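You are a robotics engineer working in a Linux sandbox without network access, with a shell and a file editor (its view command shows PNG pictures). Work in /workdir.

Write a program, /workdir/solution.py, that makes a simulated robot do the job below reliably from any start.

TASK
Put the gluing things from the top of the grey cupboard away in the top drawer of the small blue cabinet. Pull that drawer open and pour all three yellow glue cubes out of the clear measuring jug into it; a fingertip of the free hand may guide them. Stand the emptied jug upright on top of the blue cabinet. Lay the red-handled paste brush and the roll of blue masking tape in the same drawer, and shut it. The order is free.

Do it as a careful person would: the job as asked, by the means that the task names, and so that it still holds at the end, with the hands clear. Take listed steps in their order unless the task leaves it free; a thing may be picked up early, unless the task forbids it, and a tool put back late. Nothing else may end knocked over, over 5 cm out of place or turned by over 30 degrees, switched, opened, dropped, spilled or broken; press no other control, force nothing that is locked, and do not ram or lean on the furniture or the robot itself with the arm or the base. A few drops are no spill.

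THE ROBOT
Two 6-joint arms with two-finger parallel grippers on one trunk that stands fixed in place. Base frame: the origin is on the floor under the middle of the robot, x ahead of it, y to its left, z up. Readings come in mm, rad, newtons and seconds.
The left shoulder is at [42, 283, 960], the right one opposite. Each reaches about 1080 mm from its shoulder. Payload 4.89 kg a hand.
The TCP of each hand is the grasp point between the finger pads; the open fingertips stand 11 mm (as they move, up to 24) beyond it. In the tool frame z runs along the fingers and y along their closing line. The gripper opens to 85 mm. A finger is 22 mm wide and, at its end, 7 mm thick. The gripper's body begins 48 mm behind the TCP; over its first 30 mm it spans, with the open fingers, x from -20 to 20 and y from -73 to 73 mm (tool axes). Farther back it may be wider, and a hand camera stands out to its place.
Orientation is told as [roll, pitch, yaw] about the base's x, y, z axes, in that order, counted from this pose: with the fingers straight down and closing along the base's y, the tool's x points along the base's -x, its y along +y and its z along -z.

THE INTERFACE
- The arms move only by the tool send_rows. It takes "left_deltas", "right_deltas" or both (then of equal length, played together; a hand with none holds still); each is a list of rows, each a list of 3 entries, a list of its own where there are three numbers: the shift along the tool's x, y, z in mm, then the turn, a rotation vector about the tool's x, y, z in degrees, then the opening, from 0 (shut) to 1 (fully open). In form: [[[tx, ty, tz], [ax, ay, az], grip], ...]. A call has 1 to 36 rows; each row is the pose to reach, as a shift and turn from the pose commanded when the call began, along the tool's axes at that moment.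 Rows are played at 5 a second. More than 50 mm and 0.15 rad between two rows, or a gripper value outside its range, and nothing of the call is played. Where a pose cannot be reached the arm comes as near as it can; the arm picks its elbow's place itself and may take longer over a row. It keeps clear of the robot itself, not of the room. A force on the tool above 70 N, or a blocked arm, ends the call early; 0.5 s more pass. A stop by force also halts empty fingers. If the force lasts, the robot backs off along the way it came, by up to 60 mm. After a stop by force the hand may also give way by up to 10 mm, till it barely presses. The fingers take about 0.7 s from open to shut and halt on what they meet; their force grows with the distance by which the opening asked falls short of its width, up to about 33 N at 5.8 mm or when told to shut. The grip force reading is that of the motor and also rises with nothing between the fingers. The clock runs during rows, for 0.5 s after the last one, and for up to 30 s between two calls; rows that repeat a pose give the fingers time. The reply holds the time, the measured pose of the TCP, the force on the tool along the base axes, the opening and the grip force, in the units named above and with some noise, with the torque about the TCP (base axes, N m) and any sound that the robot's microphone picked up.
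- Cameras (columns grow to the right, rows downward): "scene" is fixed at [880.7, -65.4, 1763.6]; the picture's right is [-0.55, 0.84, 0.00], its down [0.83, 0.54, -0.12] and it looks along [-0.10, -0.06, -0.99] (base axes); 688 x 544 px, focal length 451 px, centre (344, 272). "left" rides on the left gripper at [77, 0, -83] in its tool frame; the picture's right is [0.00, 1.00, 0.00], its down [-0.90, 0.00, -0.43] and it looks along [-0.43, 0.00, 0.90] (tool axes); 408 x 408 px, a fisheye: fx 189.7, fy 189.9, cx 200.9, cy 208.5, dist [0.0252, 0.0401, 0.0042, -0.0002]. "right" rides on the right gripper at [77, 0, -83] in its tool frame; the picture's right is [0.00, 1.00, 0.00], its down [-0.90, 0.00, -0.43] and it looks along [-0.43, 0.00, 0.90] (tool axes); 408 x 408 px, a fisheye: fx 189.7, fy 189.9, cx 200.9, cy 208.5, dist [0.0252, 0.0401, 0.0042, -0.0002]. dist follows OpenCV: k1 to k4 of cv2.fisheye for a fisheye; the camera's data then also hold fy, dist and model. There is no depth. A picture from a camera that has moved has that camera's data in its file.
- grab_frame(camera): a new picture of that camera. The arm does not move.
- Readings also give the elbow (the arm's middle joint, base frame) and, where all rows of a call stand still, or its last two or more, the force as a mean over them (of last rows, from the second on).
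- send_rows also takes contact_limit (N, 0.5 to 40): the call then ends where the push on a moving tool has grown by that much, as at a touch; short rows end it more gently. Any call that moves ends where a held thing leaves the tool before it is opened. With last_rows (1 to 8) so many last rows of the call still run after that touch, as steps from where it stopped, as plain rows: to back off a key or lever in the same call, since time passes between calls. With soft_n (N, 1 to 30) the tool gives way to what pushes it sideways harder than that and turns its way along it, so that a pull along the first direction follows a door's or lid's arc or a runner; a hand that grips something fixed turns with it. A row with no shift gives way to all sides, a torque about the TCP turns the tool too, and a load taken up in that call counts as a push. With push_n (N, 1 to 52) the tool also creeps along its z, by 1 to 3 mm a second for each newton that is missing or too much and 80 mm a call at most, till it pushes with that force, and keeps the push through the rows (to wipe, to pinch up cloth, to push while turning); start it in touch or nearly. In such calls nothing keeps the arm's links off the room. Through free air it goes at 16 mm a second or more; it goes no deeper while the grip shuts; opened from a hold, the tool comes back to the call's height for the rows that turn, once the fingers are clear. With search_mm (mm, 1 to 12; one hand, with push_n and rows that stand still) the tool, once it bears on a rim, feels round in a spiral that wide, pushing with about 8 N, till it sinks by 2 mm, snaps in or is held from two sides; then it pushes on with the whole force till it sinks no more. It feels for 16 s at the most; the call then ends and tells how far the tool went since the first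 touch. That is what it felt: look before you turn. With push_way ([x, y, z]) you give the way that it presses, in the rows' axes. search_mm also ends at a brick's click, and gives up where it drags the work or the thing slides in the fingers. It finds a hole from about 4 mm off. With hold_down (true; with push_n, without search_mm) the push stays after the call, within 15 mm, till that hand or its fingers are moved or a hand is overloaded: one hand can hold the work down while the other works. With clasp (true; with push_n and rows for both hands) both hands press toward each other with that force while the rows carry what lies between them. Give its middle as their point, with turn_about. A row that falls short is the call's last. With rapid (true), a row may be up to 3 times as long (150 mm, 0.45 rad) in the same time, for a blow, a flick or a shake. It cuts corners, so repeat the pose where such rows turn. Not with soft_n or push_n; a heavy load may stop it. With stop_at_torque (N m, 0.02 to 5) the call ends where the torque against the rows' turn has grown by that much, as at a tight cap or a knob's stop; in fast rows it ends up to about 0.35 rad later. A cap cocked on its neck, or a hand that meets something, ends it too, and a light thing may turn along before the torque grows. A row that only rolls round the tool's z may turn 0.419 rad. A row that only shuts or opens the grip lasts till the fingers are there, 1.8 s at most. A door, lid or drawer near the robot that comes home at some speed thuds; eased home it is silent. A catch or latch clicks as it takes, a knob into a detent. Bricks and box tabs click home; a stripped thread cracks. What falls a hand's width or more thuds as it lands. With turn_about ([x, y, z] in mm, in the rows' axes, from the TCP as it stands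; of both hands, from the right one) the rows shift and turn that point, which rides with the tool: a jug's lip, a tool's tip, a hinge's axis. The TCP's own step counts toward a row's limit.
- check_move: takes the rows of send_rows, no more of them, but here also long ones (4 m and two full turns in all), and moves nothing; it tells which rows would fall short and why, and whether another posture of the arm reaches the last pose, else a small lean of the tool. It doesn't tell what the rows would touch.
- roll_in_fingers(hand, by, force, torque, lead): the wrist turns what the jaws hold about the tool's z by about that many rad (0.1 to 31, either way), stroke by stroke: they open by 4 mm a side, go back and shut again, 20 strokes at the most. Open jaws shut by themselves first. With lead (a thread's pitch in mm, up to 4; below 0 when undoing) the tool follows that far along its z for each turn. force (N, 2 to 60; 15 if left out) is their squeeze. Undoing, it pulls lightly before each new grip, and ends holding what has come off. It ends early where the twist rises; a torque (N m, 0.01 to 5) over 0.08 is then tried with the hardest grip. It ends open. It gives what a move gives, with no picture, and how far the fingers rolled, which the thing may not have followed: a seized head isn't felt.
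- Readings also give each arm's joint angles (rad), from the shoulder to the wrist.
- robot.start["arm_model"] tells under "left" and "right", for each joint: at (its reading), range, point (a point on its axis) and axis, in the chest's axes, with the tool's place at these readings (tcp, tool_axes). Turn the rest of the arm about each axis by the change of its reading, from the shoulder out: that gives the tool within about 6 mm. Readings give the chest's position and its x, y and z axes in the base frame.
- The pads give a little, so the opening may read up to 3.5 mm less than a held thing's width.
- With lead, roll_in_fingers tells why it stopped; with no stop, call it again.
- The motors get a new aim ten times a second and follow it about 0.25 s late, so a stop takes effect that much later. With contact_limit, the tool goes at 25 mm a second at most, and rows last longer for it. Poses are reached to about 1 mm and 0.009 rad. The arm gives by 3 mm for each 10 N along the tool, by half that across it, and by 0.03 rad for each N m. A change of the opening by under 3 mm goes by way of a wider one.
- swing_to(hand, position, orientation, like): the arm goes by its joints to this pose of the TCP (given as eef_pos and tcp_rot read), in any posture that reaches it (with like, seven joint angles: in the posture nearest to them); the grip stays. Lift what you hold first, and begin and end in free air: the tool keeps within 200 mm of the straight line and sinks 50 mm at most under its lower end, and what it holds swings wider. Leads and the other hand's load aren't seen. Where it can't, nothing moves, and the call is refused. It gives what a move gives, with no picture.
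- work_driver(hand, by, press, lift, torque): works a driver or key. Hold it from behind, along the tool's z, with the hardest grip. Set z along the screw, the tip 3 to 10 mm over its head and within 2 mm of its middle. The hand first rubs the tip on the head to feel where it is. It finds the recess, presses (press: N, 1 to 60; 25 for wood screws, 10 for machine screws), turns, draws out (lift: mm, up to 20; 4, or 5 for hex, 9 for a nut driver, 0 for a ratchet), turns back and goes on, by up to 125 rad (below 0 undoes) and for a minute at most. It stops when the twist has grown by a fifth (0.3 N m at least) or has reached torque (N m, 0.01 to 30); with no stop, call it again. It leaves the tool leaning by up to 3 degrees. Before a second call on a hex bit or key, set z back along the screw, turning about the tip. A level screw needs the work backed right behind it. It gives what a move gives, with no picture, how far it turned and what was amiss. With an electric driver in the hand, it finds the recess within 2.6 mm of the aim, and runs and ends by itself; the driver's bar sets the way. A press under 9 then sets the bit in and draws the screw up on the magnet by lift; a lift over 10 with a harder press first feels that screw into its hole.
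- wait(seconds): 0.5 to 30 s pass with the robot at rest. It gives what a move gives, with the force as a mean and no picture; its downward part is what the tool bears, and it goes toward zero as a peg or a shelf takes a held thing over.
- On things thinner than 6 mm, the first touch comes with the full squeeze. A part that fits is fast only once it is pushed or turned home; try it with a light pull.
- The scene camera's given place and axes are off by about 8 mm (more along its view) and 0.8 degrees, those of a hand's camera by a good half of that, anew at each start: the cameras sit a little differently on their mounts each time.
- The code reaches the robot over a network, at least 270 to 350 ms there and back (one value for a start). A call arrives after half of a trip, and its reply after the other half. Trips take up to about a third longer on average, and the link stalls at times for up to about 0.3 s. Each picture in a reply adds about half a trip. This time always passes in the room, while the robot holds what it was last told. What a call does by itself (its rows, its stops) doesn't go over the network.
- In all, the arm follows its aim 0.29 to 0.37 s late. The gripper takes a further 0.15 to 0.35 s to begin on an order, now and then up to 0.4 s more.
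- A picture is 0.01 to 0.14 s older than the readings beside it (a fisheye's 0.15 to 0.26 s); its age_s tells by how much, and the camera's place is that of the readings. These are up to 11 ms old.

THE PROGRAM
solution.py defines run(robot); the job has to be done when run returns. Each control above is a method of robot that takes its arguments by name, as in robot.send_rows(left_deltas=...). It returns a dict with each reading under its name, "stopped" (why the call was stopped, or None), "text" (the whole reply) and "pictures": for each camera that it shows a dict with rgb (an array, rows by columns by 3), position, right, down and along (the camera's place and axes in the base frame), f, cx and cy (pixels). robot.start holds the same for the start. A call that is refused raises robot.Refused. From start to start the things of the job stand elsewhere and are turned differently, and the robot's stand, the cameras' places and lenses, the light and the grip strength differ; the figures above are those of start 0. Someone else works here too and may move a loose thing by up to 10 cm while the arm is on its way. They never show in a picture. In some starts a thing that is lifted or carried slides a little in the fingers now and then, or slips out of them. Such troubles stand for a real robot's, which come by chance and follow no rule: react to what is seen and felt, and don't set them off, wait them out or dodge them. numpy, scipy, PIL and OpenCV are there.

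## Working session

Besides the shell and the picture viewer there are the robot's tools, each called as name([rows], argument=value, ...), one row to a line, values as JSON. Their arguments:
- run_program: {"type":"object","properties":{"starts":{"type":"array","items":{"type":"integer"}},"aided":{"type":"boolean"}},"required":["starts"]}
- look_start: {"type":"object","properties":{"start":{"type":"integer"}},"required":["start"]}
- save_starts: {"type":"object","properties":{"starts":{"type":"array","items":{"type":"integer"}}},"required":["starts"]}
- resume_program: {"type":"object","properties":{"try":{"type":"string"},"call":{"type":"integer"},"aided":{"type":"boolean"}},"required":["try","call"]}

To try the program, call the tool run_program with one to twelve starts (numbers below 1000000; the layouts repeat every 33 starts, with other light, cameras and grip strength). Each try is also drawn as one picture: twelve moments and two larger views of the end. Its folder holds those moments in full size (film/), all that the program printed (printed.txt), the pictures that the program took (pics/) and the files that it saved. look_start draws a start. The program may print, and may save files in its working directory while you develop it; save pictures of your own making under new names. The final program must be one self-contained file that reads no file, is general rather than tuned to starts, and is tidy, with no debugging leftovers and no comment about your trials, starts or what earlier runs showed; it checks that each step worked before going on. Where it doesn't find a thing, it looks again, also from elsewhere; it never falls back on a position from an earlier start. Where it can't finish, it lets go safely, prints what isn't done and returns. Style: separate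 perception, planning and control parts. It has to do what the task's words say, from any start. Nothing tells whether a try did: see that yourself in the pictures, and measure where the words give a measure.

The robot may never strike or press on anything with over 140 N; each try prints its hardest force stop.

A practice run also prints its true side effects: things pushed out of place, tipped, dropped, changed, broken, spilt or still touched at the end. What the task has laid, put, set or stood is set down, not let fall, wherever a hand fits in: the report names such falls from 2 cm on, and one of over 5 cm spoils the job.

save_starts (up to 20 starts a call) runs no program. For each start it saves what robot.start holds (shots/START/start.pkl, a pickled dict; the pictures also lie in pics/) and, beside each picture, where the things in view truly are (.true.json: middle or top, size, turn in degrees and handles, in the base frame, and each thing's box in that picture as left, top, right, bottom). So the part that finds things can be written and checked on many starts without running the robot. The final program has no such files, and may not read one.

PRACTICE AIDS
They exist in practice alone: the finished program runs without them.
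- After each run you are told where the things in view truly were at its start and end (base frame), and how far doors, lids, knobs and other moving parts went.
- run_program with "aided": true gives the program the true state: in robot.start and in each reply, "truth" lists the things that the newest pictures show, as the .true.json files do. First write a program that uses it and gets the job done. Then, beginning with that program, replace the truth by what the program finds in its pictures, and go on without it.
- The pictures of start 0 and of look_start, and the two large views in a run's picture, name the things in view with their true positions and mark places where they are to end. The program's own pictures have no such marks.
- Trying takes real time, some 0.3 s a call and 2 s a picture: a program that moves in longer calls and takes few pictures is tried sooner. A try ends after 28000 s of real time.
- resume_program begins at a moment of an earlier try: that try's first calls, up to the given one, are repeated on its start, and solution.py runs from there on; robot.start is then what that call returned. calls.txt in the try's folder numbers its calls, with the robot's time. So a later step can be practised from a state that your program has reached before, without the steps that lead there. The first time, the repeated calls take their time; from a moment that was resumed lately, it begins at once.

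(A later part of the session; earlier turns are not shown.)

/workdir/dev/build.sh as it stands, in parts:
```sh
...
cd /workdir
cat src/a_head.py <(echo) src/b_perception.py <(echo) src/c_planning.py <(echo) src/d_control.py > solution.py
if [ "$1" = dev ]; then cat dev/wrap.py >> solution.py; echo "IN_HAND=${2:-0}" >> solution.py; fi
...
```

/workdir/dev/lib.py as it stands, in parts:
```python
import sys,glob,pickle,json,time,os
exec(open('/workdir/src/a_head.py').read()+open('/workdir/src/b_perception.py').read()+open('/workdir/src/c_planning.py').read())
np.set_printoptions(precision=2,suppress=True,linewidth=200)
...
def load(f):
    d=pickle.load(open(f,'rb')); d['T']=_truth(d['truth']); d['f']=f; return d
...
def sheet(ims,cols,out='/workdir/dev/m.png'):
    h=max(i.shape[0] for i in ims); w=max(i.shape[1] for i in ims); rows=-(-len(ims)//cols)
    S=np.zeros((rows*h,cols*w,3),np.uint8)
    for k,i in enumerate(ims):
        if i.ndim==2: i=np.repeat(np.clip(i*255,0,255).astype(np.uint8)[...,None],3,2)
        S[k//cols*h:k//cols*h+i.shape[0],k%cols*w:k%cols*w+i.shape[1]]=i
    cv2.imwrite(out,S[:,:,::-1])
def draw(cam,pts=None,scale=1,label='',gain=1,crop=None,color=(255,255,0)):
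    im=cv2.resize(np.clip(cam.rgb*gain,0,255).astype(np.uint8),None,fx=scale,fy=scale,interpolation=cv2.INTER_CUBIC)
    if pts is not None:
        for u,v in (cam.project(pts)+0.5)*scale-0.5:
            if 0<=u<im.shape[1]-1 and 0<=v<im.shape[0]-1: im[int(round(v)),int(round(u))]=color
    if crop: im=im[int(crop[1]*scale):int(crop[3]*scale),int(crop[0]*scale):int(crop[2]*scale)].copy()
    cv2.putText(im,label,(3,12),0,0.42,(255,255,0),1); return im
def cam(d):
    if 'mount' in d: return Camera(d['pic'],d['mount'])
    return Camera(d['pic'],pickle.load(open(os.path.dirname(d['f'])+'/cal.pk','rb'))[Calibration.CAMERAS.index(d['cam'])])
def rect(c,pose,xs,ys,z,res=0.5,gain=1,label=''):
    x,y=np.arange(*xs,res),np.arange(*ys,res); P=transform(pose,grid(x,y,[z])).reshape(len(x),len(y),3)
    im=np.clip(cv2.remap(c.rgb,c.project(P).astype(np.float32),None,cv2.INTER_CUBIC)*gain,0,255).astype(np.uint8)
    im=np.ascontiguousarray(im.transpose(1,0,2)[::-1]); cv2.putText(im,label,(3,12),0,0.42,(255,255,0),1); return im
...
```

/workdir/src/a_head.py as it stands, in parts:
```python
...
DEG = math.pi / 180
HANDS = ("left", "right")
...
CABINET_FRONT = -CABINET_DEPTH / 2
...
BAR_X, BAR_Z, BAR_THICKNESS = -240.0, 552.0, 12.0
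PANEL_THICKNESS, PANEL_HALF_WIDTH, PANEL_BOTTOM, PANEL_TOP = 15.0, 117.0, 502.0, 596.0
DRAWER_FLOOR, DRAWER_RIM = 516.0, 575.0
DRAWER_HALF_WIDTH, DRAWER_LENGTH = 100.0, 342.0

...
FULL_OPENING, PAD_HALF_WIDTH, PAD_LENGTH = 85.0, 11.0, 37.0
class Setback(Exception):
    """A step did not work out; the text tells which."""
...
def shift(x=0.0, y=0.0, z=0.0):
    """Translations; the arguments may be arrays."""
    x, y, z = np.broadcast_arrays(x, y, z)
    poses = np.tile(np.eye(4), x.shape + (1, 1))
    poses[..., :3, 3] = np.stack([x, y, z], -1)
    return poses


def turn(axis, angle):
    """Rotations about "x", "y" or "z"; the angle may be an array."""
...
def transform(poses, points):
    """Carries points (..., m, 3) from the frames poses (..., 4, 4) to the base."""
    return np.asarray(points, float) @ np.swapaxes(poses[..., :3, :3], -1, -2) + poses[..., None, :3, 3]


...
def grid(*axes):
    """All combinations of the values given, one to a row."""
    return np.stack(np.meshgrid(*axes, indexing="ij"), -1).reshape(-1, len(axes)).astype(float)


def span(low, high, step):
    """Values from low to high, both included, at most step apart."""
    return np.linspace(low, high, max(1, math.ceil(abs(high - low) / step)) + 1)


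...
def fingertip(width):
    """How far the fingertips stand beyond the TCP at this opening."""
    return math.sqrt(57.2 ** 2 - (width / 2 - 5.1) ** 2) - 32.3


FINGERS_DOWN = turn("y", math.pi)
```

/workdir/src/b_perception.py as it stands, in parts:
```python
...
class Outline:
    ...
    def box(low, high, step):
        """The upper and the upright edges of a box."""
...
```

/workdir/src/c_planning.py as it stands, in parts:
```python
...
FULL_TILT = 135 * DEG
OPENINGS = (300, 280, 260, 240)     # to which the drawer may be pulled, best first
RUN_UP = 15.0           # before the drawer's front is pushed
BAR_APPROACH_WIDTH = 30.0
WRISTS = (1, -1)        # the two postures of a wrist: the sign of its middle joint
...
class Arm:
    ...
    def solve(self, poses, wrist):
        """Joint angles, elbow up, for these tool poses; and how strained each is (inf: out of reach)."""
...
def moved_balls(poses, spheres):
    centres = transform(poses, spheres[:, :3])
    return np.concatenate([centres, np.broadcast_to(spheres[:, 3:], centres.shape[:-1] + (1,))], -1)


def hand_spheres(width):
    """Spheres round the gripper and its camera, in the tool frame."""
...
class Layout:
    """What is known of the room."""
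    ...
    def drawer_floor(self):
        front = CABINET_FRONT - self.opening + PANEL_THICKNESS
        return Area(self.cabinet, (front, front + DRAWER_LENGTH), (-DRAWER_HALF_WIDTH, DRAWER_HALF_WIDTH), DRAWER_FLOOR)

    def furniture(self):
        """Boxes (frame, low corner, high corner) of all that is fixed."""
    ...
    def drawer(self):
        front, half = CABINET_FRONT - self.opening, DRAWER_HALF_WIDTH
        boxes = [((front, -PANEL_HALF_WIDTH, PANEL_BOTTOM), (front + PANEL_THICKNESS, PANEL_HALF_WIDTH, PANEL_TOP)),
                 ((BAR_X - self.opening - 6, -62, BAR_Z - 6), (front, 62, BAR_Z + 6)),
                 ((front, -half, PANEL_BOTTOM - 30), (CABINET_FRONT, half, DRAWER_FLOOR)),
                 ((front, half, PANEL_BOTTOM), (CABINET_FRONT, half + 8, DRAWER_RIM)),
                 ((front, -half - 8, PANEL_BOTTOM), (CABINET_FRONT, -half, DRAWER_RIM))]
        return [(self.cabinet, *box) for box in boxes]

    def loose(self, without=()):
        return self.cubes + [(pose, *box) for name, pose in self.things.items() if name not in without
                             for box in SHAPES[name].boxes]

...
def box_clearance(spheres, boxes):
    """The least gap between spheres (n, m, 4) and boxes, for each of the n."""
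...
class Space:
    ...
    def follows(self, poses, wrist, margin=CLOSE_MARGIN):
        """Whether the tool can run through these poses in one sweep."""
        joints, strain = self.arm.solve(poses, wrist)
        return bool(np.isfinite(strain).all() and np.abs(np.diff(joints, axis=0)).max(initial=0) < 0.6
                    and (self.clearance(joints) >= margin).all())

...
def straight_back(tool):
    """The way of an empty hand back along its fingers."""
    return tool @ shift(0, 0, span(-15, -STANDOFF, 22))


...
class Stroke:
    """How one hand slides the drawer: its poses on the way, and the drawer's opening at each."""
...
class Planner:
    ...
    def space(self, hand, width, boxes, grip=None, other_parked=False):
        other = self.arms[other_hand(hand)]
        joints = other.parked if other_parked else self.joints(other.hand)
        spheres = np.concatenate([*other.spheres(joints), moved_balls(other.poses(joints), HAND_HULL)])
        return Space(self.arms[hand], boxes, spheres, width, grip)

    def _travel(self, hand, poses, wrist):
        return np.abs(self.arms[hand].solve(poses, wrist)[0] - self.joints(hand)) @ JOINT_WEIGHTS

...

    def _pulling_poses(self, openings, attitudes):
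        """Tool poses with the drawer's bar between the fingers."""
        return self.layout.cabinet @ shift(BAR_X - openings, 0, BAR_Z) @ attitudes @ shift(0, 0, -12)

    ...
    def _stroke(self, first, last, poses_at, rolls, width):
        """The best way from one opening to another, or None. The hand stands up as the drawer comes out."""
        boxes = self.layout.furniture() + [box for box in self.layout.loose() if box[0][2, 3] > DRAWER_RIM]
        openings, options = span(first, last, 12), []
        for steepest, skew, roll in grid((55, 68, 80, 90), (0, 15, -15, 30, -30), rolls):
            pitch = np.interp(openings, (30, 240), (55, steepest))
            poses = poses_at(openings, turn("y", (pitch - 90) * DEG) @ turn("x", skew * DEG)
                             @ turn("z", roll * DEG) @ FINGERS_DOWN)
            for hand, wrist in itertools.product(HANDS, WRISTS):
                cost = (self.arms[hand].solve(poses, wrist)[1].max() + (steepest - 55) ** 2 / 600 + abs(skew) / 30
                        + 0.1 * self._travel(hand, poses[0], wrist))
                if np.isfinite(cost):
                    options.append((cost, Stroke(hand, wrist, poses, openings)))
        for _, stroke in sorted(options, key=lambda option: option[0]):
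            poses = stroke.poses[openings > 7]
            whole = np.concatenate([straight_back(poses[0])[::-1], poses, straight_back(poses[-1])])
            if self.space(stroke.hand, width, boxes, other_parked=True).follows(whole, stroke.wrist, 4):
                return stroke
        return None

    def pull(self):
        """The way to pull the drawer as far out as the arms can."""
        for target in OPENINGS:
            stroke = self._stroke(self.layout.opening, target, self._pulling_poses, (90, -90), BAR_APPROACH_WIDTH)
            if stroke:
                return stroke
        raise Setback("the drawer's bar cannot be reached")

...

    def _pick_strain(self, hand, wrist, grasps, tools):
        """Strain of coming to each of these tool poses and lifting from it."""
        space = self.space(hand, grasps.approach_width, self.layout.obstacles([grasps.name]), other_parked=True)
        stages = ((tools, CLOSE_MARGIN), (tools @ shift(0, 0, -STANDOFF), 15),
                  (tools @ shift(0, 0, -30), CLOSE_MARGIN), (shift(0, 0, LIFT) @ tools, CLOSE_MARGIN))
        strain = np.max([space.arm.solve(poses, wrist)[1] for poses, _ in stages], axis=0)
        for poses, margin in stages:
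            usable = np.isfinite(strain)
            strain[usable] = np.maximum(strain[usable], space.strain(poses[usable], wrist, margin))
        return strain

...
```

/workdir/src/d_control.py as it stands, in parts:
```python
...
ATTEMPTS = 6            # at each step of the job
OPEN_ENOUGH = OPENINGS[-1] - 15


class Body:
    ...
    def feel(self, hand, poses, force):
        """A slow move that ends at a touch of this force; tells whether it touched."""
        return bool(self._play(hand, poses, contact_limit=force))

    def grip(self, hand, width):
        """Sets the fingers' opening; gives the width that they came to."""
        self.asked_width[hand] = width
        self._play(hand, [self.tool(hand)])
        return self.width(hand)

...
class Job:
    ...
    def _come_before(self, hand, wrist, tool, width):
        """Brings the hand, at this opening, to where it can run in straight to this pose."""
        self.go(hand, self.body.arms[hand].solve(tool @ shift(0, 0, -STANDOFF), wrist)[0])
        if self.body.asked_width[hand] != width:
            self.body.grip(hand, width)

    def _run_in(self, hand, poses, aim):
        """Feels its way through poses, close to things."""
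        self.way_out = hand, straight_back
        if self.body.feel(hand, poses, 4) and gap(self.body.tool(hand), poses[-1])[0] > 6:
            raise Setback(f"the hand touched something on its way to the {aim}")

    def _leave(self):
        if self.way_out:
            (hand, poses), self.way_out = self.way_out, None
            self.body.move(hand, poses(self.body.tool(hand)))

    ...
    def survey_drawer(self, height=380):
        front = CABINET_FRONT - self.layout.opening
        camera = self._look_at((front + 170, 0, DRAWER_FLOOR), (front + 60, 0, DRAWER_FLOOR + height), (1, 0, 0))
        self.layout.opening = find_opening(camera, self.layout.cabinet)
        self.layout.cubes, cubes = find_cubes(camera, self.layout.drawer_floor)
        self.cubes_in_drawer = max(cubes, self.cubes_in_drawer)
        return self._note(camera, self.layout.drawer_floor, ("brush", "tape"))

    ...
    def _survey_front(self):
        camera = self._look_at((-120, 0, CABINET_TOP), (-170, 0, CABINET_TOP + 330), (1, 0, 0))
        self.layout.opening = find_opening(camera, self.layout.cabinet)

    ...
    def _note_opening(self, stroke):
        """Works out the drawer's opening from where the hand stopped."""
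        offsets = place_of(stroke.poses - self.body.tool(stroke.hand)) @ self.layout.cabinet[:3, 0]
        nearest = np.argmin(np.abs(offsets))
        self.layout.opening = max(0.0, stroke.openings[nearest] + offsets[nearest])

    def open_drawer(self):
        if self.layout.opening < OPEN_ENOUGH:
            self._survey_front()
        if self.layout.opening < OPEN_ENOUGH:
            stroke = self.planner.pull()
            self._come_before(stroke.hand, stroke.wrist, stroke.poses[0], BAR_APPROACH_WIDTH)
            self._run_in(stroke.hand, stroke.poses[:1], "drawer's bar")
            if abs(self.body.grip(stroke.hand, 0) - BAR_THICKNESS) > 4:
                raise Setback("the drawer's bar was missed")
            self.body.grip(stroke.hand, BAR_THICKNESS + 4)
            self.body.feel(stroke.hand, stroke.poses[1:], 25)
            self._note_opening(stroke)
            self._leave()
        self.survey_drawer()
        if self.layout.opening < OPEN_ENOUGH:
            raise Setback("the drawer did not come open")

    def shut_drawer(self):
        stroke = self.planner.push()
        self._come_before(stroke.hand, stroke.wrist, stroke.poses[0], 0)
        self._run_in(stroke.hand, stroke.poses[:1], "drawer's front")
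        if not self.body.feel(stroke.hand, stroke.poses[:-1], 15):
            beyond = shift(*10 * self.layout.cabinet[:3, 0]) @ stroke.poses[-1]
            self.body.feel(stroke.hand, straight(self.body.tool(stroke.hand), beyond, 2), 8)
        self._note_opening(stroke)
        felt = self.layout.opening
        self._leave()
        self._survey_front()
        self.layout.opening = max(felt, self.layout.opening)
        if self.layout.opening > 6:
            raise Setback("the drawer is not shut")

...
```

View /workdir/runs/011_start24/film.png

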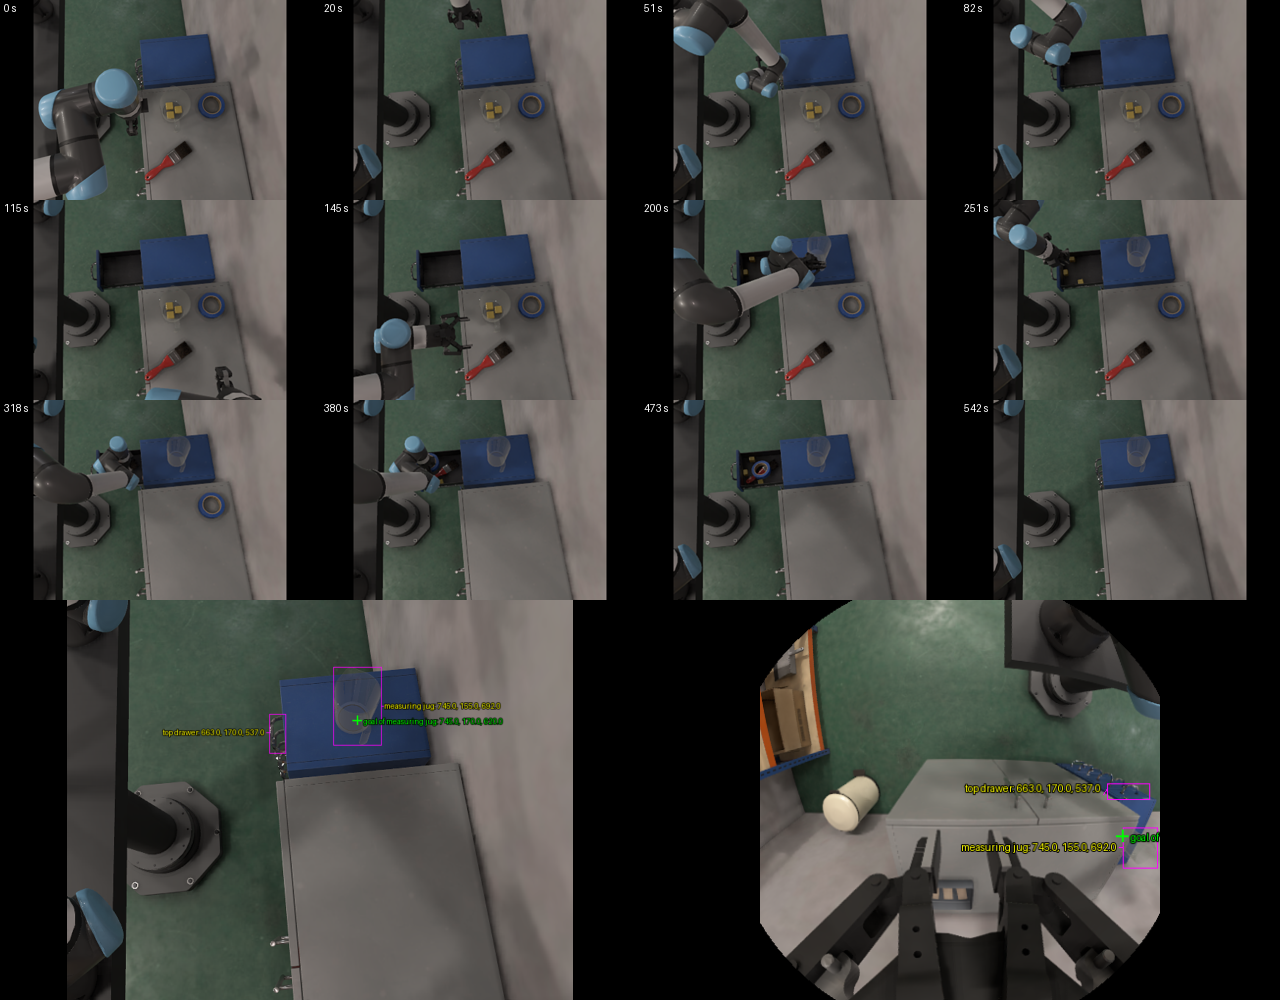

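```bash
cd /workdir && cat > dev/t_dbg.py <<'EOF'
exec(open('/workdir/dev/lib.py').read().split("if __name__")[0])
ims=[]
for r,n in (('011_start24',114),('011_start24',141),('011_start24',134)):
    d=load(f'/workdir/runs/{r}/l{n:03d}.pkl'); c=cam(d); T=d['T']
    ims.append(draw(c,None,1.5,r+str(n),2))
for r,n in (('011_start24',21),('011_start24',71),('011_start24',141)):
    d=load(f'/workdir/runs/{r}/l{n:03d}.pkl'); c=cam(d); T=d['T']
    f=T['cab']@shift(-200-T['now'])
    im=rect(c,f,(-50,290),(-140,140),575,0.55,2.5,r)
    for x in (0,15,23): im[::8,int((x+50)/0.55)]=(255,0,0)
    for y in (-108,-100,100,108): im[int((140-y)/0.55),::8]=(255,0,0)
    ims.append(im)
sheet(ims,3)
EOF
python3 dev/t_dbg.py; for s in 1 3 15; do echo == $s; grep -E "SETBACK|inhand|delivery|fit jug|feel<open|feel<shut|find_opening|heard" runs/011_start$s/log.txt | cut -c1-150; done
```

```text
== 1
     find_opening 1.0 0.1s
15 t56.6 l send 25 feel<open_drawer<attempt [302, 68, 564] w 16.5 F [2.8, -0.4, 0.3] T [0.0, -0.03, 0.02] 
     find_opening 301.0 0.1s
     fit jug [770, -231, 800] 90 err (-0.6,-0.3,0.3)
     delivery ('right', -1, 0.9, 'lean', 87, '') 0.4s
     fit jug [769, -232, 800] 91 err (-1.1,1.4,0.6)
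     fit jug [768, -231, 800] 91 err (-0.4,1.6,1.2)
     fit jug [768, -232, 800] 90 err (-1.9,2.2,0.3)
     inhand jug shift [0.9, -1.6, -0.9] yaw -1 tilt 0
     inhand jug shift [1.0, -0.8, -1.6] yaw -1 tilt 0
     inhand jug shift [89.3, -2.1, 63.4] yaw -17 tilt 76
     inhand jug shift [77.1, -1.3, 142.4] yaw -3 tilt 135
     inhand jug shift [1.2, -1.5, -1.2] yaw -2 tilt 1
     inhand jug shift [0.7, -1.0, -0.7] yaw -1 tilt 0
     inhand jug shift [-0.2, -0.5, -0.4] yaw -1 tilt 0
     find_opening 300.0 0.1s
     delivery ('right', 1, 0.1, 'lean', 0, '') 0.1s
     inhand brush shift [1.9, -0.1, -2.3] yaw 0 tilt 1
     inhand brush shift [2.2, -0.2, -2.2] yaw 0 tilt 1
     inhand brush shift [2.1, 0.2, -2.1] yaw 0 tilt 1
     find_opening 300.0 0.1s
     delivery ('right', 1, 0.3, 'lean', 0, '') 0.3s
     inhand tape shift [-0.4, 0.5, 0.3] yaw 147 tilt 0
     inhand tape shift [-0.4, 1.0, -0.3] yaw 147 tilt 0
     inhand tape shift [-0.3, 1.4, -0.4] yaw 147 tilt 0
     find_opening 300.0 0.1s
127 t430.7 r send 27 feel<shut_drawer<attempt [612, 71, 598] w 0.0 F [-1.9, -0.7, -1.1] T [0.03, 0.02, 0.01] 
128 t433.6 r send 11 feel<shut_drawer<attempt [626, 71, 598] w 0.0 F [-1.4, 0.1, 0.3] T [0.01, 0.04, -0.01] stopped in row 10 (right hand): the force 
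     find_opening 0.0 0.1s
== 3
     find_opening 1.0 0.1s
16 t58.4 l send 25 feel<open_drawer<attempt [308, 272, 560] w 16.0 F [2.1, -1.7, 0.6] T [-0.04, -0.01, -0.03] 
     find_opening 296.0 0.1s
     fit jug [816, -100, 800] 90 err (-0.5,-0.3,0.5)
     delivery ('right', -1, 1.5, 'lean', 78, '') 0.7s
     fit jug [816, -97, 800] 90 err (2.5,0.2,0.5)
     fit jug [815, -98, 800] 92 err (1.8,1.0,1.7)
     fit jug [815, -98, 800] 91 err (1.3,1.4,1.1)
     inhand jug shift [1.8, 0.7, -0.1] yaw -1 tilt 1
     inhand jug shift [1.0, 0.5, -2.2] yaw -1 tilt 1
     inhand jug shift [90.0, -0.5, 63.4] yaw -19 tilt 76
     inhand jug shift [76.0, 1.1, 142.6] yaw -1 tilt 135
     inhand jug shift [1.0, 1.6, -0.1] yaw -1 tilt 0
     inhand jug shift [1.1, 1.0, -0.5] yaw -1 tilt 0
     inhand jug shift [1.3, 1.6, 0.2] yaw -1 tilt 0
     find_opening 296.0 0.1s
     delivery ('right', 1, 2.8, 'lean', 0, '') 0.1s
     inhand brush shift [1.1, -0.4, -1.0] yaw 0 tilt 1
     inhand brush shift [1.2, -0.4, -1.4] yaw 0 tilt 1
     find_opening 296.0 0.1s
     delivery ('right', 1, 1.7, 'lean', 0, 'crowded') 0.4s
     find_opening 296.0 0.1s
120 t401.1 r send 26 feel<shut_drawer<attempt [614, 270, 600] w 0.0 F [-2.0, -0.4, -0.1] T [-0.01, -0.01, -0.03] 
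121 t404.0 r send 12 feel<shut_drawer<attempt [626, 270, 598] w 0.0 F [-0.3, 0.1, -0.5] T [0.0, 0.0, 0.0] stopped in row 10 (right hand): the force on
     find_opening 3.0 0.1s
== 15
     find_opening 2.0 0.1s
13 t55.8 l send 25 feel<open_drawer<attempt [502, 369, 564] w 16.1 F [3.1, -0.5, 4.0] T [-0.04, -0.06, 0.04] 
     find_opening 299.0 0.1s
     fit jug [970, 37, 800] 91 err (-0.1,0.3,0.5)
     delivery ('left', 1, 3.2, 'lean', 68, '') 0.9s
     fit jug [971, 38, 800] 88 err (0.7,-1.1,-1.6)
     fit jug [970, 38, 800] 91 err (0.8,-0.1,1.1)
     fit jug [969, 38, 800] 91 err (0.9,1.0,1.1)
     inhand jug shift [1.3, -0.3, 0.1] yaw 0 tilt 0
     inhand jug shift [1.0, -0.5, -1.7] yaw 0 tilt 1
     inhand jug shift [89.2, 1.4, 61.7] yaw 3 tilt 76
     inhand jug shift [76.8, 9.2, 145.6] yaw 4 tilt 135
     inhand jug shift [1.4, 3.7, -3.5] yaw 3 tilt 3
     inhand jug shift [0.3, 4.9, -1.8] yaw 3 tilt 2
     inhand jug shift [0.1, 5.6, -2.0] yaw 3 tilt 2
     find_opening 300.0 0.1s
     delivery ('right', 1, 6.6, 'lean', 45, '') 1.0s
     inhand brush shift [-1.1, -0.1, -1.0] yaw 1 tilt 1
     inhand brush shift [-0.9, -0.0, -1.6] yaw 1 tilt 0
     inhand brush shift [-1.1, 0.8, -1.3] yaw 1 tilt 0
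     delivery ('left', 1, 3.7, 'lean', 24, '') 0.1s
     inhand brush shift [2.4, -0.6, 0.2] yaw 0 tilt 0
     inhand brush shift [1.9, -1.1, -1.7] yaw 0 tilt 0
     find_opening 300.0 0.1s
     delivery ('right', 1, 6.2, 'lean', 36, 'crowded') 1.7s
     find_opening 299.0 0.1s
140 t536.9 l send 27 feel<shut_drawer<attempt [813, 369, 597] w 0.1 F [-1.8, -0.2, -0.1] T [0.01, 0.03, 0.01] 
141 t539.9 l send 12 feel<shut_drawer<attempt [826, 369, 598] w 0.1 F [-1.4, -0.1, 0.2] T [0.01, 0.01, 0.01] stopped in row 10 (left hand): the force 
     find_opening 1.0 0.1s
```

View /workdir/dev/m.png

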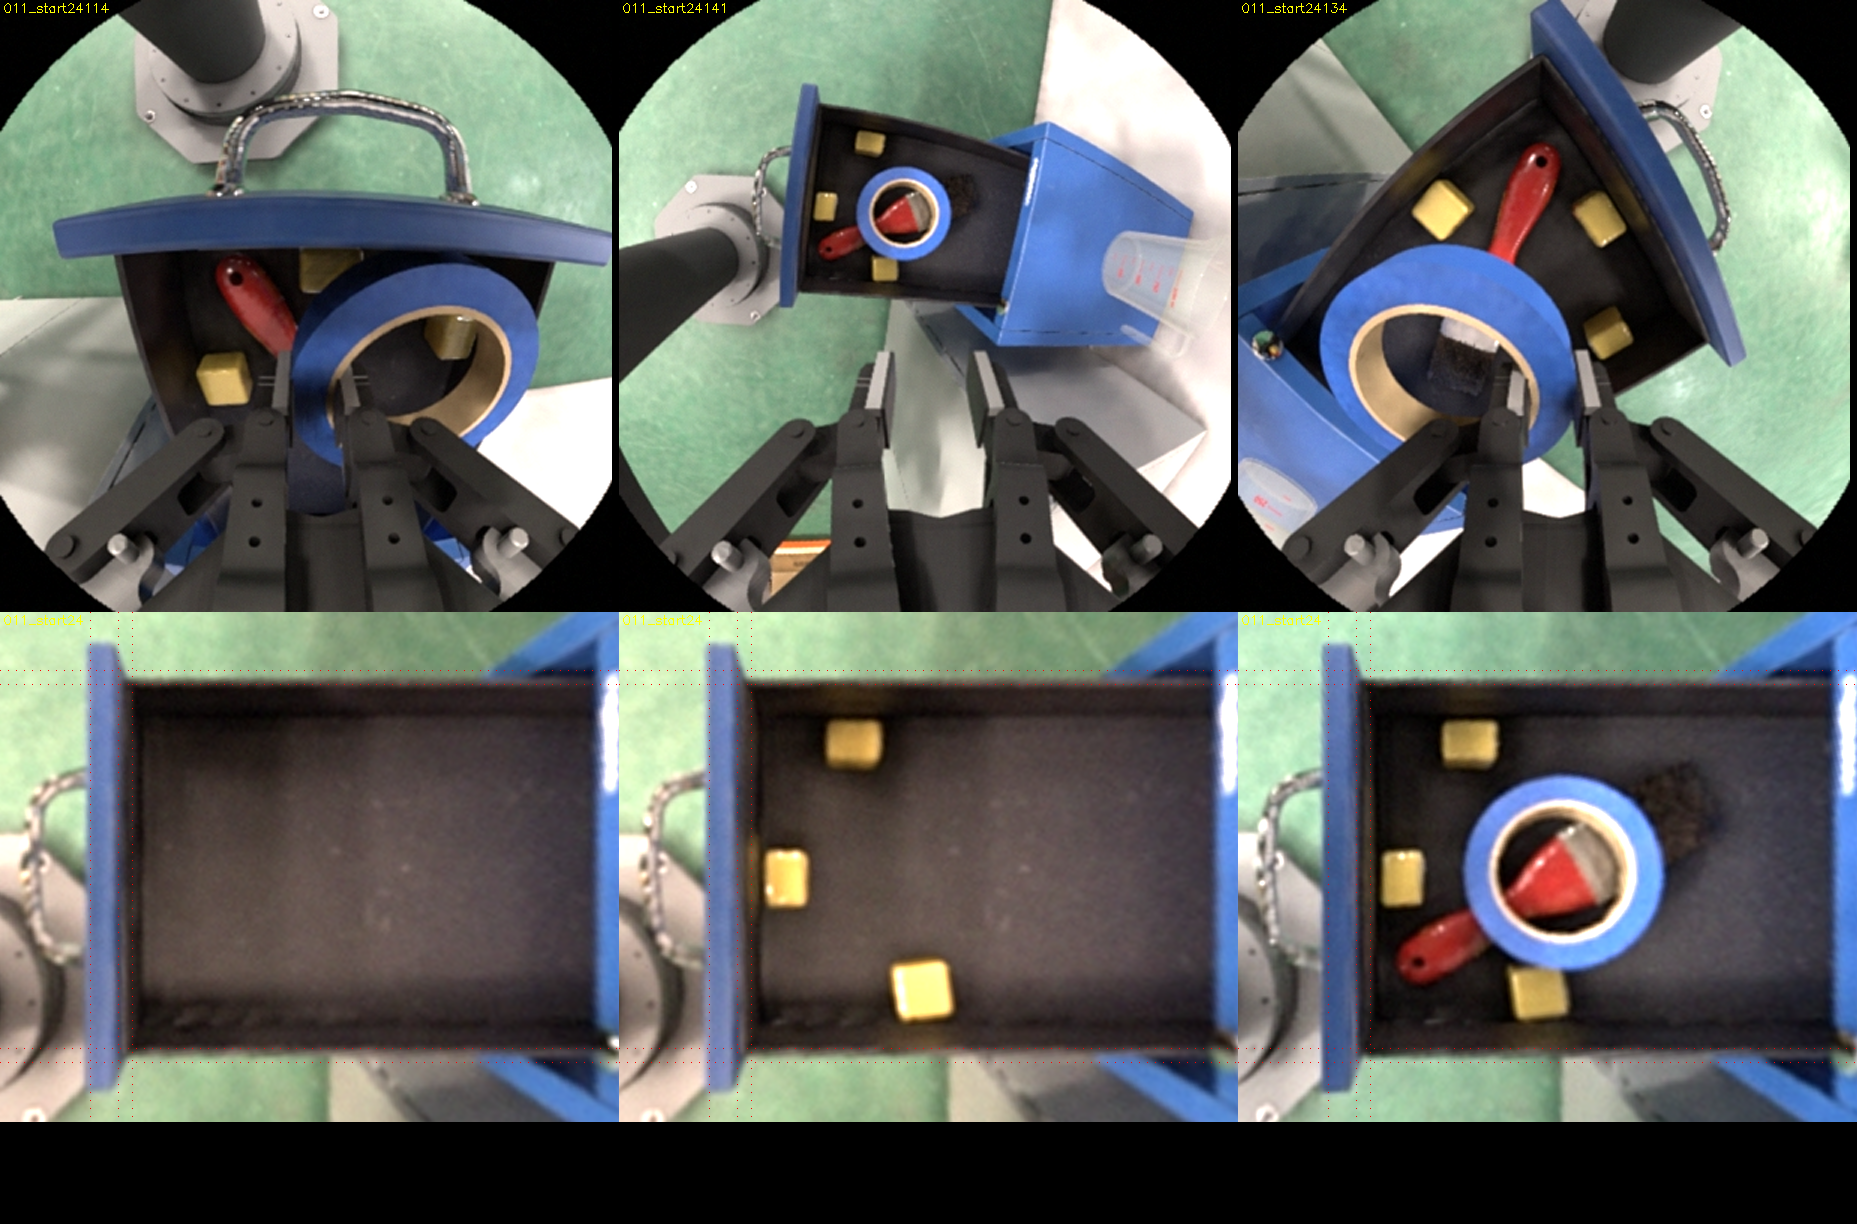

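```bash
cd /workdir && python3 - <<'EOF'
import re
def sub(f,a,b):
    s=open(f).read(); assert s.count(a)==1,(f,a,s.count(a)); open(f,'w').write(s.replace(a,b))
A,B,C,D=['src/a_head.py','src/b_perception.py','src/c_planning.py','src/d_control.py']
sub(A,"DRAWER_HALF_WIDTH, DRAWER_LENGTH = 100.0, 342.0","DRAWER_HALF_WIDTH, DRAWER_LENGTH, DRAWER_FRONT_WALL = 99.0, 335.0, 22.0")
sub(C,"front = CABINET_FRONT - self.opening + PANEL_THICKNESS\n","front = CABINET_FRONT - self.opening + DRAWER_FRONT_WALL\n")
sub(C,"""                 ((BAR_X - self.opening - 6,""","""                 ((front, -half, PANEL_BOTTOM), (front + DRAWER_FRONT_WALL, half, DRAWER_RIM)),
                 ((BAR_X - self.opening - 6,""")
sub(C,"grid((55, 68, 80, 90), (0, 15, -15, 30, -30), rolls)","grid((55, 68, 80, 85), (0, 15, -15, 30, -30, 40, -40), rolls)")
EOF
python3 dev/t_plan.py d 24 5 27 30 26 1; grep -n "feel<open" runs/0{10,11}*/log.txt | cut -c1-160
```

```text
24 cab[745. 170.] drw l-1 p45-30 240.0 4s | push l-1 p10-35
5 cab[795. 120.] drw l-1 p38-16 280.0 2s | push l-1 p10-35
27 cab[795. 120.] drw l-1 p38-16 280.0 2s | push l-1 p10-35
30 cab[845. 370.] drw l-1 p35-5 300.0 0s | push l-1 p5-35
26 cab[689. 364.] drw r-1 p38-26 300.0 0s | push r-1 p22-35
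1 cab[845.  70.] drw l-1 p35-10 300.0 1s | push l-1 p10-35
runs/011_start1/log.txt:20:15 t56.6 l send 25 feel<open_drawer<attempt [302, 68, 564] w 16.5 F [2.8, -0.4, 0.3] T [0.0, -0.03, 0.02] 
runs/011_start15/log.txt:18:13 t55.8 l send 25 feel<open_drawer<attempt [502, 369, 564] w 16.1 F [3.1, -0.5, 4.0] T [-0.04, -0.06, 0.04] 
runs/011_start24/log.txt:22:17 t65.4 l send 22 feel<open_drawer<attempt [245, 164, 564] w 20.7 F [4.5, 9.2, 6.4] T [-0.79, -2.88, -0.73] 
runs/011_start3/log.txt:21:16 t58.4 l send 25 feel<open_drawer<attempt [308, 272, 560] w 16.0 F [2.1, -1.7, 0.6] T [-0.04, -0.01, -0.03] 
```

```bash
cd /workdir && cat > dev/t_dbg.py <<'EOF'
exec(open('/workdir/dev/lib.py').read().split("if __name__")[0])
L=Layout(np.eye(4))
for back in (12,15,17):
  for st in (68,80,85,90):
    print(back,st,[round(float(box_clearance(moved_balls((shift(BAR_X,0,BAR_Z)@turn('y',(st-90)*DEG)@turn('x',sk*DEG)@turn('z',90*DEG)@FINGERS_DOWN@shift(0,0,-back))[None],hand_spheres(16)),L.drawer()[:1])[0]),1) for sk in (0,15,30,40)])
EOF
python3 dev/t_dbg.py
```

```text
12 68 [14.7, 14.3, 12.0, 7.5]
12 80 [5.8, 4.5, -0.4, -4.5]
12 85 [1.3, -0.5, -5.5, -9.5]
12 90 [-3.4, -5.3, -10.6, -14.3]
15 68 [16.0, 15.4, 13.9, 9.2]
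15 80 [6.4, 6.1, 1.8, -3.0]
15 85 [2.6, 2.1, -3.4, -8.2]
15 90 [-1.0, -2.5, -8.3, -13.3]
17 68 [16.9, 16.2, 14.5, 10.4]
17 80 [6.8, 6.5, 3.2, -1.9]
17 85 [2.8, 2.6, -1.9, -7.1]
17 90 [-1.0, -1.0, -6.7, -12.3]
```

```bash
cd /workdir && cat > dev/ed.py <<'EOF'
def sub(f,a,b):
    s=open(f).read(); assert s.count(a)==1,(f,a,s.count(a)); open(f,'w').write(s.replace(a,b))
def cut(f,a,b,new):
    s=open(f).read(); assert s.count(a)==1,(f,a,s.count(a)); i=s.index(a); j=s.index(b,i) if b else len(s); open(f,'w').write(s[:i]+new+s[j:])
A,B,C,D=['/workdir/src/'+n for n in('a_head.py','b_perception.py','c_planning.py','d_control.py')]
EOF
python3 - <<'EOF'
exec(open('/workdir/dev/ed.py').read())
sub(C,"@ attitudes @ shift(0, 0, -12)","@ attitudes @ shift(0, 0, -14)")
sub(C,"""            poses = poses_at(openings, turn("y", (pitch - 90) * DEG) @ turn("x", skew * DEG)
                             @ turn("z", roll * DEG) @ FINGERS_DOWN)
""","""            attitudes = turn("y", (pitch - 90) * DEG) @ turn("x", skew * DEG) @ turn("z", roll * DEG) @ FINGERS_DOWN
            poses, on_drawer = poses_at(openings, attitudes), poses_at(self.layout.opening, attitudes)
            if box_clearance(moved_balls(on_drawer, hand_spheres(pulling_width)), self.layout.drawer()[:1]).min() < 0:
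                continue
""".replace('pulling_width','width'))
sub(C,"(0, 15, -15, 30, -30, 40, -40), rolls)","(0, 15, -15, 30, -30), rolls)")
sub(C,"self._pulling_poses, (90, -90), BAR_APPROACH_WIDTH)","self._pulling_poses, (90, -90), BAR_PULLING_WIDTH)")
sub(C,"BAR_APPROACH_WIDTH = 30.0","BAR_APPROACH_WIDTH, BAR_PULLING_WIDTH = 30.0, 16.0")
sub(C,"""            if self.space(stroke.hand, width, boxes, other_parked=True).follows(whole, stroke.wrist, 4):""","""            if self.space(stroke.hand, 2 * width, boxes, other_parked=True).follows(whole, stroke.wrist, 4):""")
sub(C,"OPENINGS = (300, 280, 260, 240) ","OPENINGS = (300, 285, 270, 255, 240) ")
sub(D,"self.body.grip(stroke.hand, BAR_THICKNESS + 4)","self.body.grip(stroke.hand, BAR_PULLING_WIDTH)")
EOF
python3 dev/t_plan.py d $(seq 0 32) | awk '{print $1,$5,$6,$7,$8,$11,$12}' | paste - - -
```

```text
0 l-1 p35-22 300.0 0s l-1 p22-35	1 l-1 p35-10 300.0 1s l-1 p10-35	2 l-1 p35-22 300.0 0s r+1 p22-35
3 l-1 p35-10 300.0 1s l-1 p10-35	4 l-1 p35-22 300.0 0s l-1 p22-35	5 l-1 p35-5 270.0 3s l-1 p10-35
6 r-1 p35-10 300.0 0s r-1 p10-35	7 l-1 p35-22 300.0 0s l-1 p22-35	8 l-1 p35-22 300.0 0s r+1 p22-35
9 drw r-1 p35-35 300.0 push r+1	10 l-1 p35-22 300.0 0s l-1 p22-35	11 l-1 p35-22 300.0 0s l-1 p22-35
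12 l-1 p35-22 300.0 0s l-1 p22-35	13 r-1 p35-22 300.0 0s r-1 p35-35	14 l-1 p35-22 300.0 0s l-1 p22-35
15 l+1 p35-22 300.0 0s l+1 p22-35	16 l-1 p35-22 300.0 0s l+1 p22-35	17 l-1 p35-22 300.0 0s r+1 p22-35
18 l-1 p35-10 300.0 0s l-1 p10-35	19 r-1 p35-10 300.0 1s r-1 p10-35	20 l-1 p35-10 300.0 0s r+1 p5-35
21 l-1 p35-22 300.0 0s l-1 p22-35	22 l-1 p35-22 300.0 0s l-1 p22-35	23 l-1 p35-22 300.0 0s l-1 p22-35Traceback (most recent call last):
  File "/workdir/dev/t_plan.py", line 22, in <module>
    s=P.pull(); L.opening=s.openings[-1]
  File "<string>", line 1213, in pull
Setback: the drawer's bar cannot be reached
```

```bash
cd /workdir && python3 - <<'EOF'
exec(open('/workdir/dev/ed.py').read())
cut(C,"    def _pulling_poses(","    def _pick_strain(",'''    def _on_bar(self, openings, attitudes):
        """Tool poses with the drawer's bar between the fingers."""
        return self.layout.cabinet @ shift(BAR_X - openings, 0, BAR_Z) @ attitudes @ shift(0, 0, -14)

    def _on_panel(self, openings, attitudes, inside=False):
        """Tool poses with the shut fingertips on the upper part of the drawer's front."""
        tips = attitudes @ shift(0, 0, -fingertip(0))
        corners = transform(tips, grid([-PAD_HALF_WIDTH, PAD_HALF_WIDTH], [-7, 7], [fingertip(0)]))[..., 0]
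        x, depth = (PANEL_THICKNESS - corners.min(-1), 13) if inside else (-corners.max(-1), 18)
        return self.layout.cabinet @ shift(CABINET_FRONT - openings + x, 0, PANEL_TOP - depth) @ tips

    def _stroke(self, first, last, poses_at, pitches, rolls, width):
        """The best way from one opening to another, or None. Pitches are pairs, for the drawer in and out."""
        boxes = self.layout.furniture() + [box for box in self.layout.loose() if box[0][2, 3] > DRAWER_RIM]
        openings, options = span(first, last, 12), []
        for (rank, pair), skew, roll in itertools.product(enumerate(pitches), (0, 15, -15, 30, -30), rolls):
            attitudes = (turn("y", (np.interp(openings, (30, 240), pair) - 90) * DEG) @ turn("x", skew * DEG)
                         @ turn("z", roll * DEG) @ FINGERS_DOWN)
            poses, on_drawer = poses_at(openings, attitudes), poses_at(self.layout.opening, attitudes)
            if box_clearance(moved_balls(on_drawer, hand_spheres(width)), self.layout.drawer()[:1]).min() < -0.5:
                continue
            for hand, wrist in itertools.product(HANDS, WRISTS):
                cost = (self.arms[hand].solve(poses, wrist)[1].max() + rank ** 2 / 4 + abs(skew) / 30
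                        + 0.1 * self._travel(hand, poses[0], wrist))
                if np.isfinite(cost):
                    options.append((cost, Stroke(hand, wrist, poses, openings)))
        for _, stroke in sorted(options, key=lambda option: option[0]):
            poses = stroke.poses[openings > 7]
            whole = np.concatenate([straight_back(poses[0])[::-1], poses, straight_back(poses[-1])])
            if self.space(stroke.hand, 2 * width, boxes, other_parked=True).follows(whole, stroke.wrist, 4):
                return stroke
        return None

    def pull(self):
        """The way to pull the drawer out by its bar: all the way, or else far enough to reach in."""
        for target in (WIDE_OPEN, WIDE_OPEN - 15, HALF_OPEN + 40):
            stroke = self._stroke(self.layout.opening, target, self._on_bar, FRONT_PITCHES, (90, -90), BAR_PULLING_WIDTH)
            if stroke:
                return stroke
        raise Setback("the drawer's bar cannot be reached")

    def hook(self):
        """The way to pull the half-open drawer farther out from within."""
        for target in (WIDE_OPEN, WIDE_OPEN - 15, OPEN_ENOUGH + 10):
            stroke = self._stroke(self.layout.opening - RUN_UP, target, lambda *way: self._on_panel(*way, inside=True),
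                                  INSIDE_PITCHES, (90, -90), 0)
            if stroke:
                return stroke
        raise Setback("the drawer cannot be drawn farther out")

    def push(self):
        """The way to push the drawer shut."""
        stroke = self._stroke(self.layout.opening + RUN_UP, 0, self._on_panel, FRONT_PITCHES, (0, 90, 180, -90), 0)
        if stroke is None:
            raise Setback("the drawer's front cannot be reached")
        return stroke

''')
cut(C,"OPENINGS = (","RUN_UP =","""WIDE_OPEN, OPEN_ENOUGH, HALF_OPEN = 300.0, 250.0, 150.0
FRONT_PITCHES, INSIDE_PITCHES = ((55, 55), (55, 68), (55, 80)), ((95, 95), (105, 105), (115, 115))
""")
sub(C,"RUN_UP = 15.0           # before the drawer's front is pushed","RUN_UP = 15.0           # before the fingertips meet the drawer's front")
sub(D,"OPEN_ENOUGH = OPENINGS[-1] - 15\n","")
cut(D,"    def open_drawer(self):","    def shut_drawer(",'''    def _draw_out(self, stroke):
        self.body.feel(stroke.hand, stroke.poses[1:], 25)
        self._note_opening(stroke)
        self._leave()

    def open_drawer(self):
        self._survey_front()
        if self.layout.opening < HALF_OPEN:
            stroke = self.planner.pull()
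            self._come_before(stroke.hand, stroke.wrist, stroke.poses[0], BAR_APPROACH_WIDTH)
            self._run_in(stroke.hand, stroke.poses[:1], "drawer's bar")
            if abs(self.body.grip(stroke.hand, 0) - BAR_THICKNESS) > 4:
                raise Setback("the drawer's bar was missed")
            self.body.grip(stroke.hand, BAR_PULLING_WIDTH)
            self._draw_out(stroke)
        if HALF_OPEN <= self.layout.opening < OPEN_ENOUGH:
            stroke = self.planner.hook()
            self._come_before(stroke.hand, stroke.wrist, stroke.poses[0], 0)
            self._run_in(stroke.hand, stroke.poses[:1], "drawer's front")
            self._draw_out(stroke)
        self.survey_drawer()
        if self.layout.opening < OPEN_ENOUGH:
            raise Setback("the drawer did not come open")

''')
sub('/workdir/dev/t_plan.py',"s=P.pull(); L.opening=s.openings[-1]","s=P.pull(); L.opening=s.openings[-1]\n    if L.opening<250: s=P.hook(); L.opening=s.openings[-1]-0.1")
EOF
python3 dev/t_plan.py d $(seq 0 32) | sed 's/cab\[[^]]*\] drw//' | paste - - 
```

```text
0  l-1 p35-22 300.0 0s | push l-1 p22-35	1  l-1 p35-10 300.0 1s | push l-1 p10-35
2  l-1 p35-22 300.0 0s | push r+1 p22-35	3  l-1 p35-10 300.0 1s | push l-1 p10-35
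4  l-1 p35-22 300.0 0s | push l-1 p22-35	5  l+1 p5-5 299.9 2s | push NONE
6  r-1 p35-10 300.0 1s | push r-1 p10-35	7  l-1 p35-22 300.0 0s | push l-1 p22-35
8  l-1 p35-22 300.0 0s | push r+1 p22-35	9  r-1 p35-35 300.0 0s | push r+1 p35-35
10  l-1 p35-22 300.0 0s | push l-1 p22-35	11  l-1 p35-22 300.0 0s | push l-1 p22-35
12  l-1 p35-22 300.0 0s | push l-1 p22-35	13  r-1 p35-22 300.0 0s | push r-1 p35-35
14  l-1 p35-22 300.0 0s | push l-1 p22-35	15  l+1 p35-22 300.0 0s | push l+1 p22-35
16  l-1 p35-22 300.0 0s | push l+1 p22-35	17  l-1 p35-22 300.0 0s | push r+1 p22-35
18  l-1 p35-10 300.0 1s | push l-1 p10-35	19  r-1 p35-10 300.0 1s | push r-1 p10-35
20  l-1 p35-10 300.0 1s | push l-1 p10-35	21  l-1 p35-22 300.0 0s | push l-1 p22-35
22  l-1 p35-22 300.0 0s | push l-1 p22-35	23  l-1 p35-22 300.0 0s | push l-1 p22-35
24  r+1 p5-5 299.9 2s | push NONE	25  r-1 p35-35 300.0 0s | push r+1 p35-35
26  r-1 p38-26 300.0 0s | push r-1 p22-35	27  l+1 p5-5 299.9 2s | push NONE
28  l-1 p35-22 300.0 0s | push l+1 p22-35	29  l-1 p35-22 300.0 0s | push l-1 p22-35
30  l-1 p38-18 300.0 0s | push l-1 p18-38	31  r-1 p35-35 300.0 0s | push r-1 p35-35
32  l-1 p35-22 300.0 0s | push r+1 p22-35	
```

```bash
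cd /workdir && python3 - <<'EOF'
exec(open('/workdir/dev/ed.py').read())
sub(C,"""        corners = transform(tips, grid([-PAD_HALF_WIDTH, PAD_HALF_WIDTH], [-7, 7], [fingertip(0)]))[..., 0]
""","""        corners = grid([-PAD_HALF_WIDTH, PAD_HALF_WIDTH], [-7, 7], [fingertip(0), fingertip(0) - 20])
        corners = transform(tips, corners)[..., 0]
""")
sub(C,"""FRONT_PITCHES, INSIDE_PITCHES = ((55, 55), (55, 68), (55, 80)), ((95, 95), (105, 105), (115, 115))
""","""FRONT_PITCHES = ((55, 55), (55, 68), (55, 80), (55, 92), (55, 104))
INSIDE_PITCHES = ((95, 95), (105, 105), (115, 115))
""")
EOF
python3 dev/t_plan.py d 5 24 27 1 30| sed 's/cab\[[^]]*\] drw//'; python3 dev/t_plan.py 5 24 27
```

```text
5  l+1 p5-5 299.9 2s | push l-1 p2-35
24  r+1 p5-5 299.9 3s | push r+1 p14-35
27  l+1 p5-5 299.9 2s | push l-1 p2-35
1  l-1 p35-10 300.0 1s | push l-1 p10-35
30  l-1 p38-18 300.0 0s | push l-1 p18-38
5 cab[795. 120.] drw l+1 p5-5 299.9 2s | jug r-1 c3.2 l87 pour(-274,-44,90) (0,21,84) 1s | brush r+1 c0.2 l0 (-331,-30,18) 1s | tape r+1 c0.7 l0 (-409,30,144) 0s | push l-1 p2-35
24 cab[745. 170.] drw r+1 p5-5 299.9 3s | jug r+1 c2.0 l0 (-96,-298,-45) > l+1 c1.9 l87 pour(-404,22,-105) (0,-21,-36) 7s | brush r+1 c0.3 l0 (-355,-8,144) 1s | tape r+1 c0.7 l0 (-269,30,90) 1s | push r+1 p14-35
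27 cab[795. 120.] drw l+1 p5-5 299.9 2s | jug r-1 c2.3 l87 pour(-274,-44,90) (0,21,84) 1s | brush r+1 c2.5 l13 (-323,-30,-162) 2s | tape r+1 c1.2 l0 (-401,38,144) 0s | push l-1 p2-35
```

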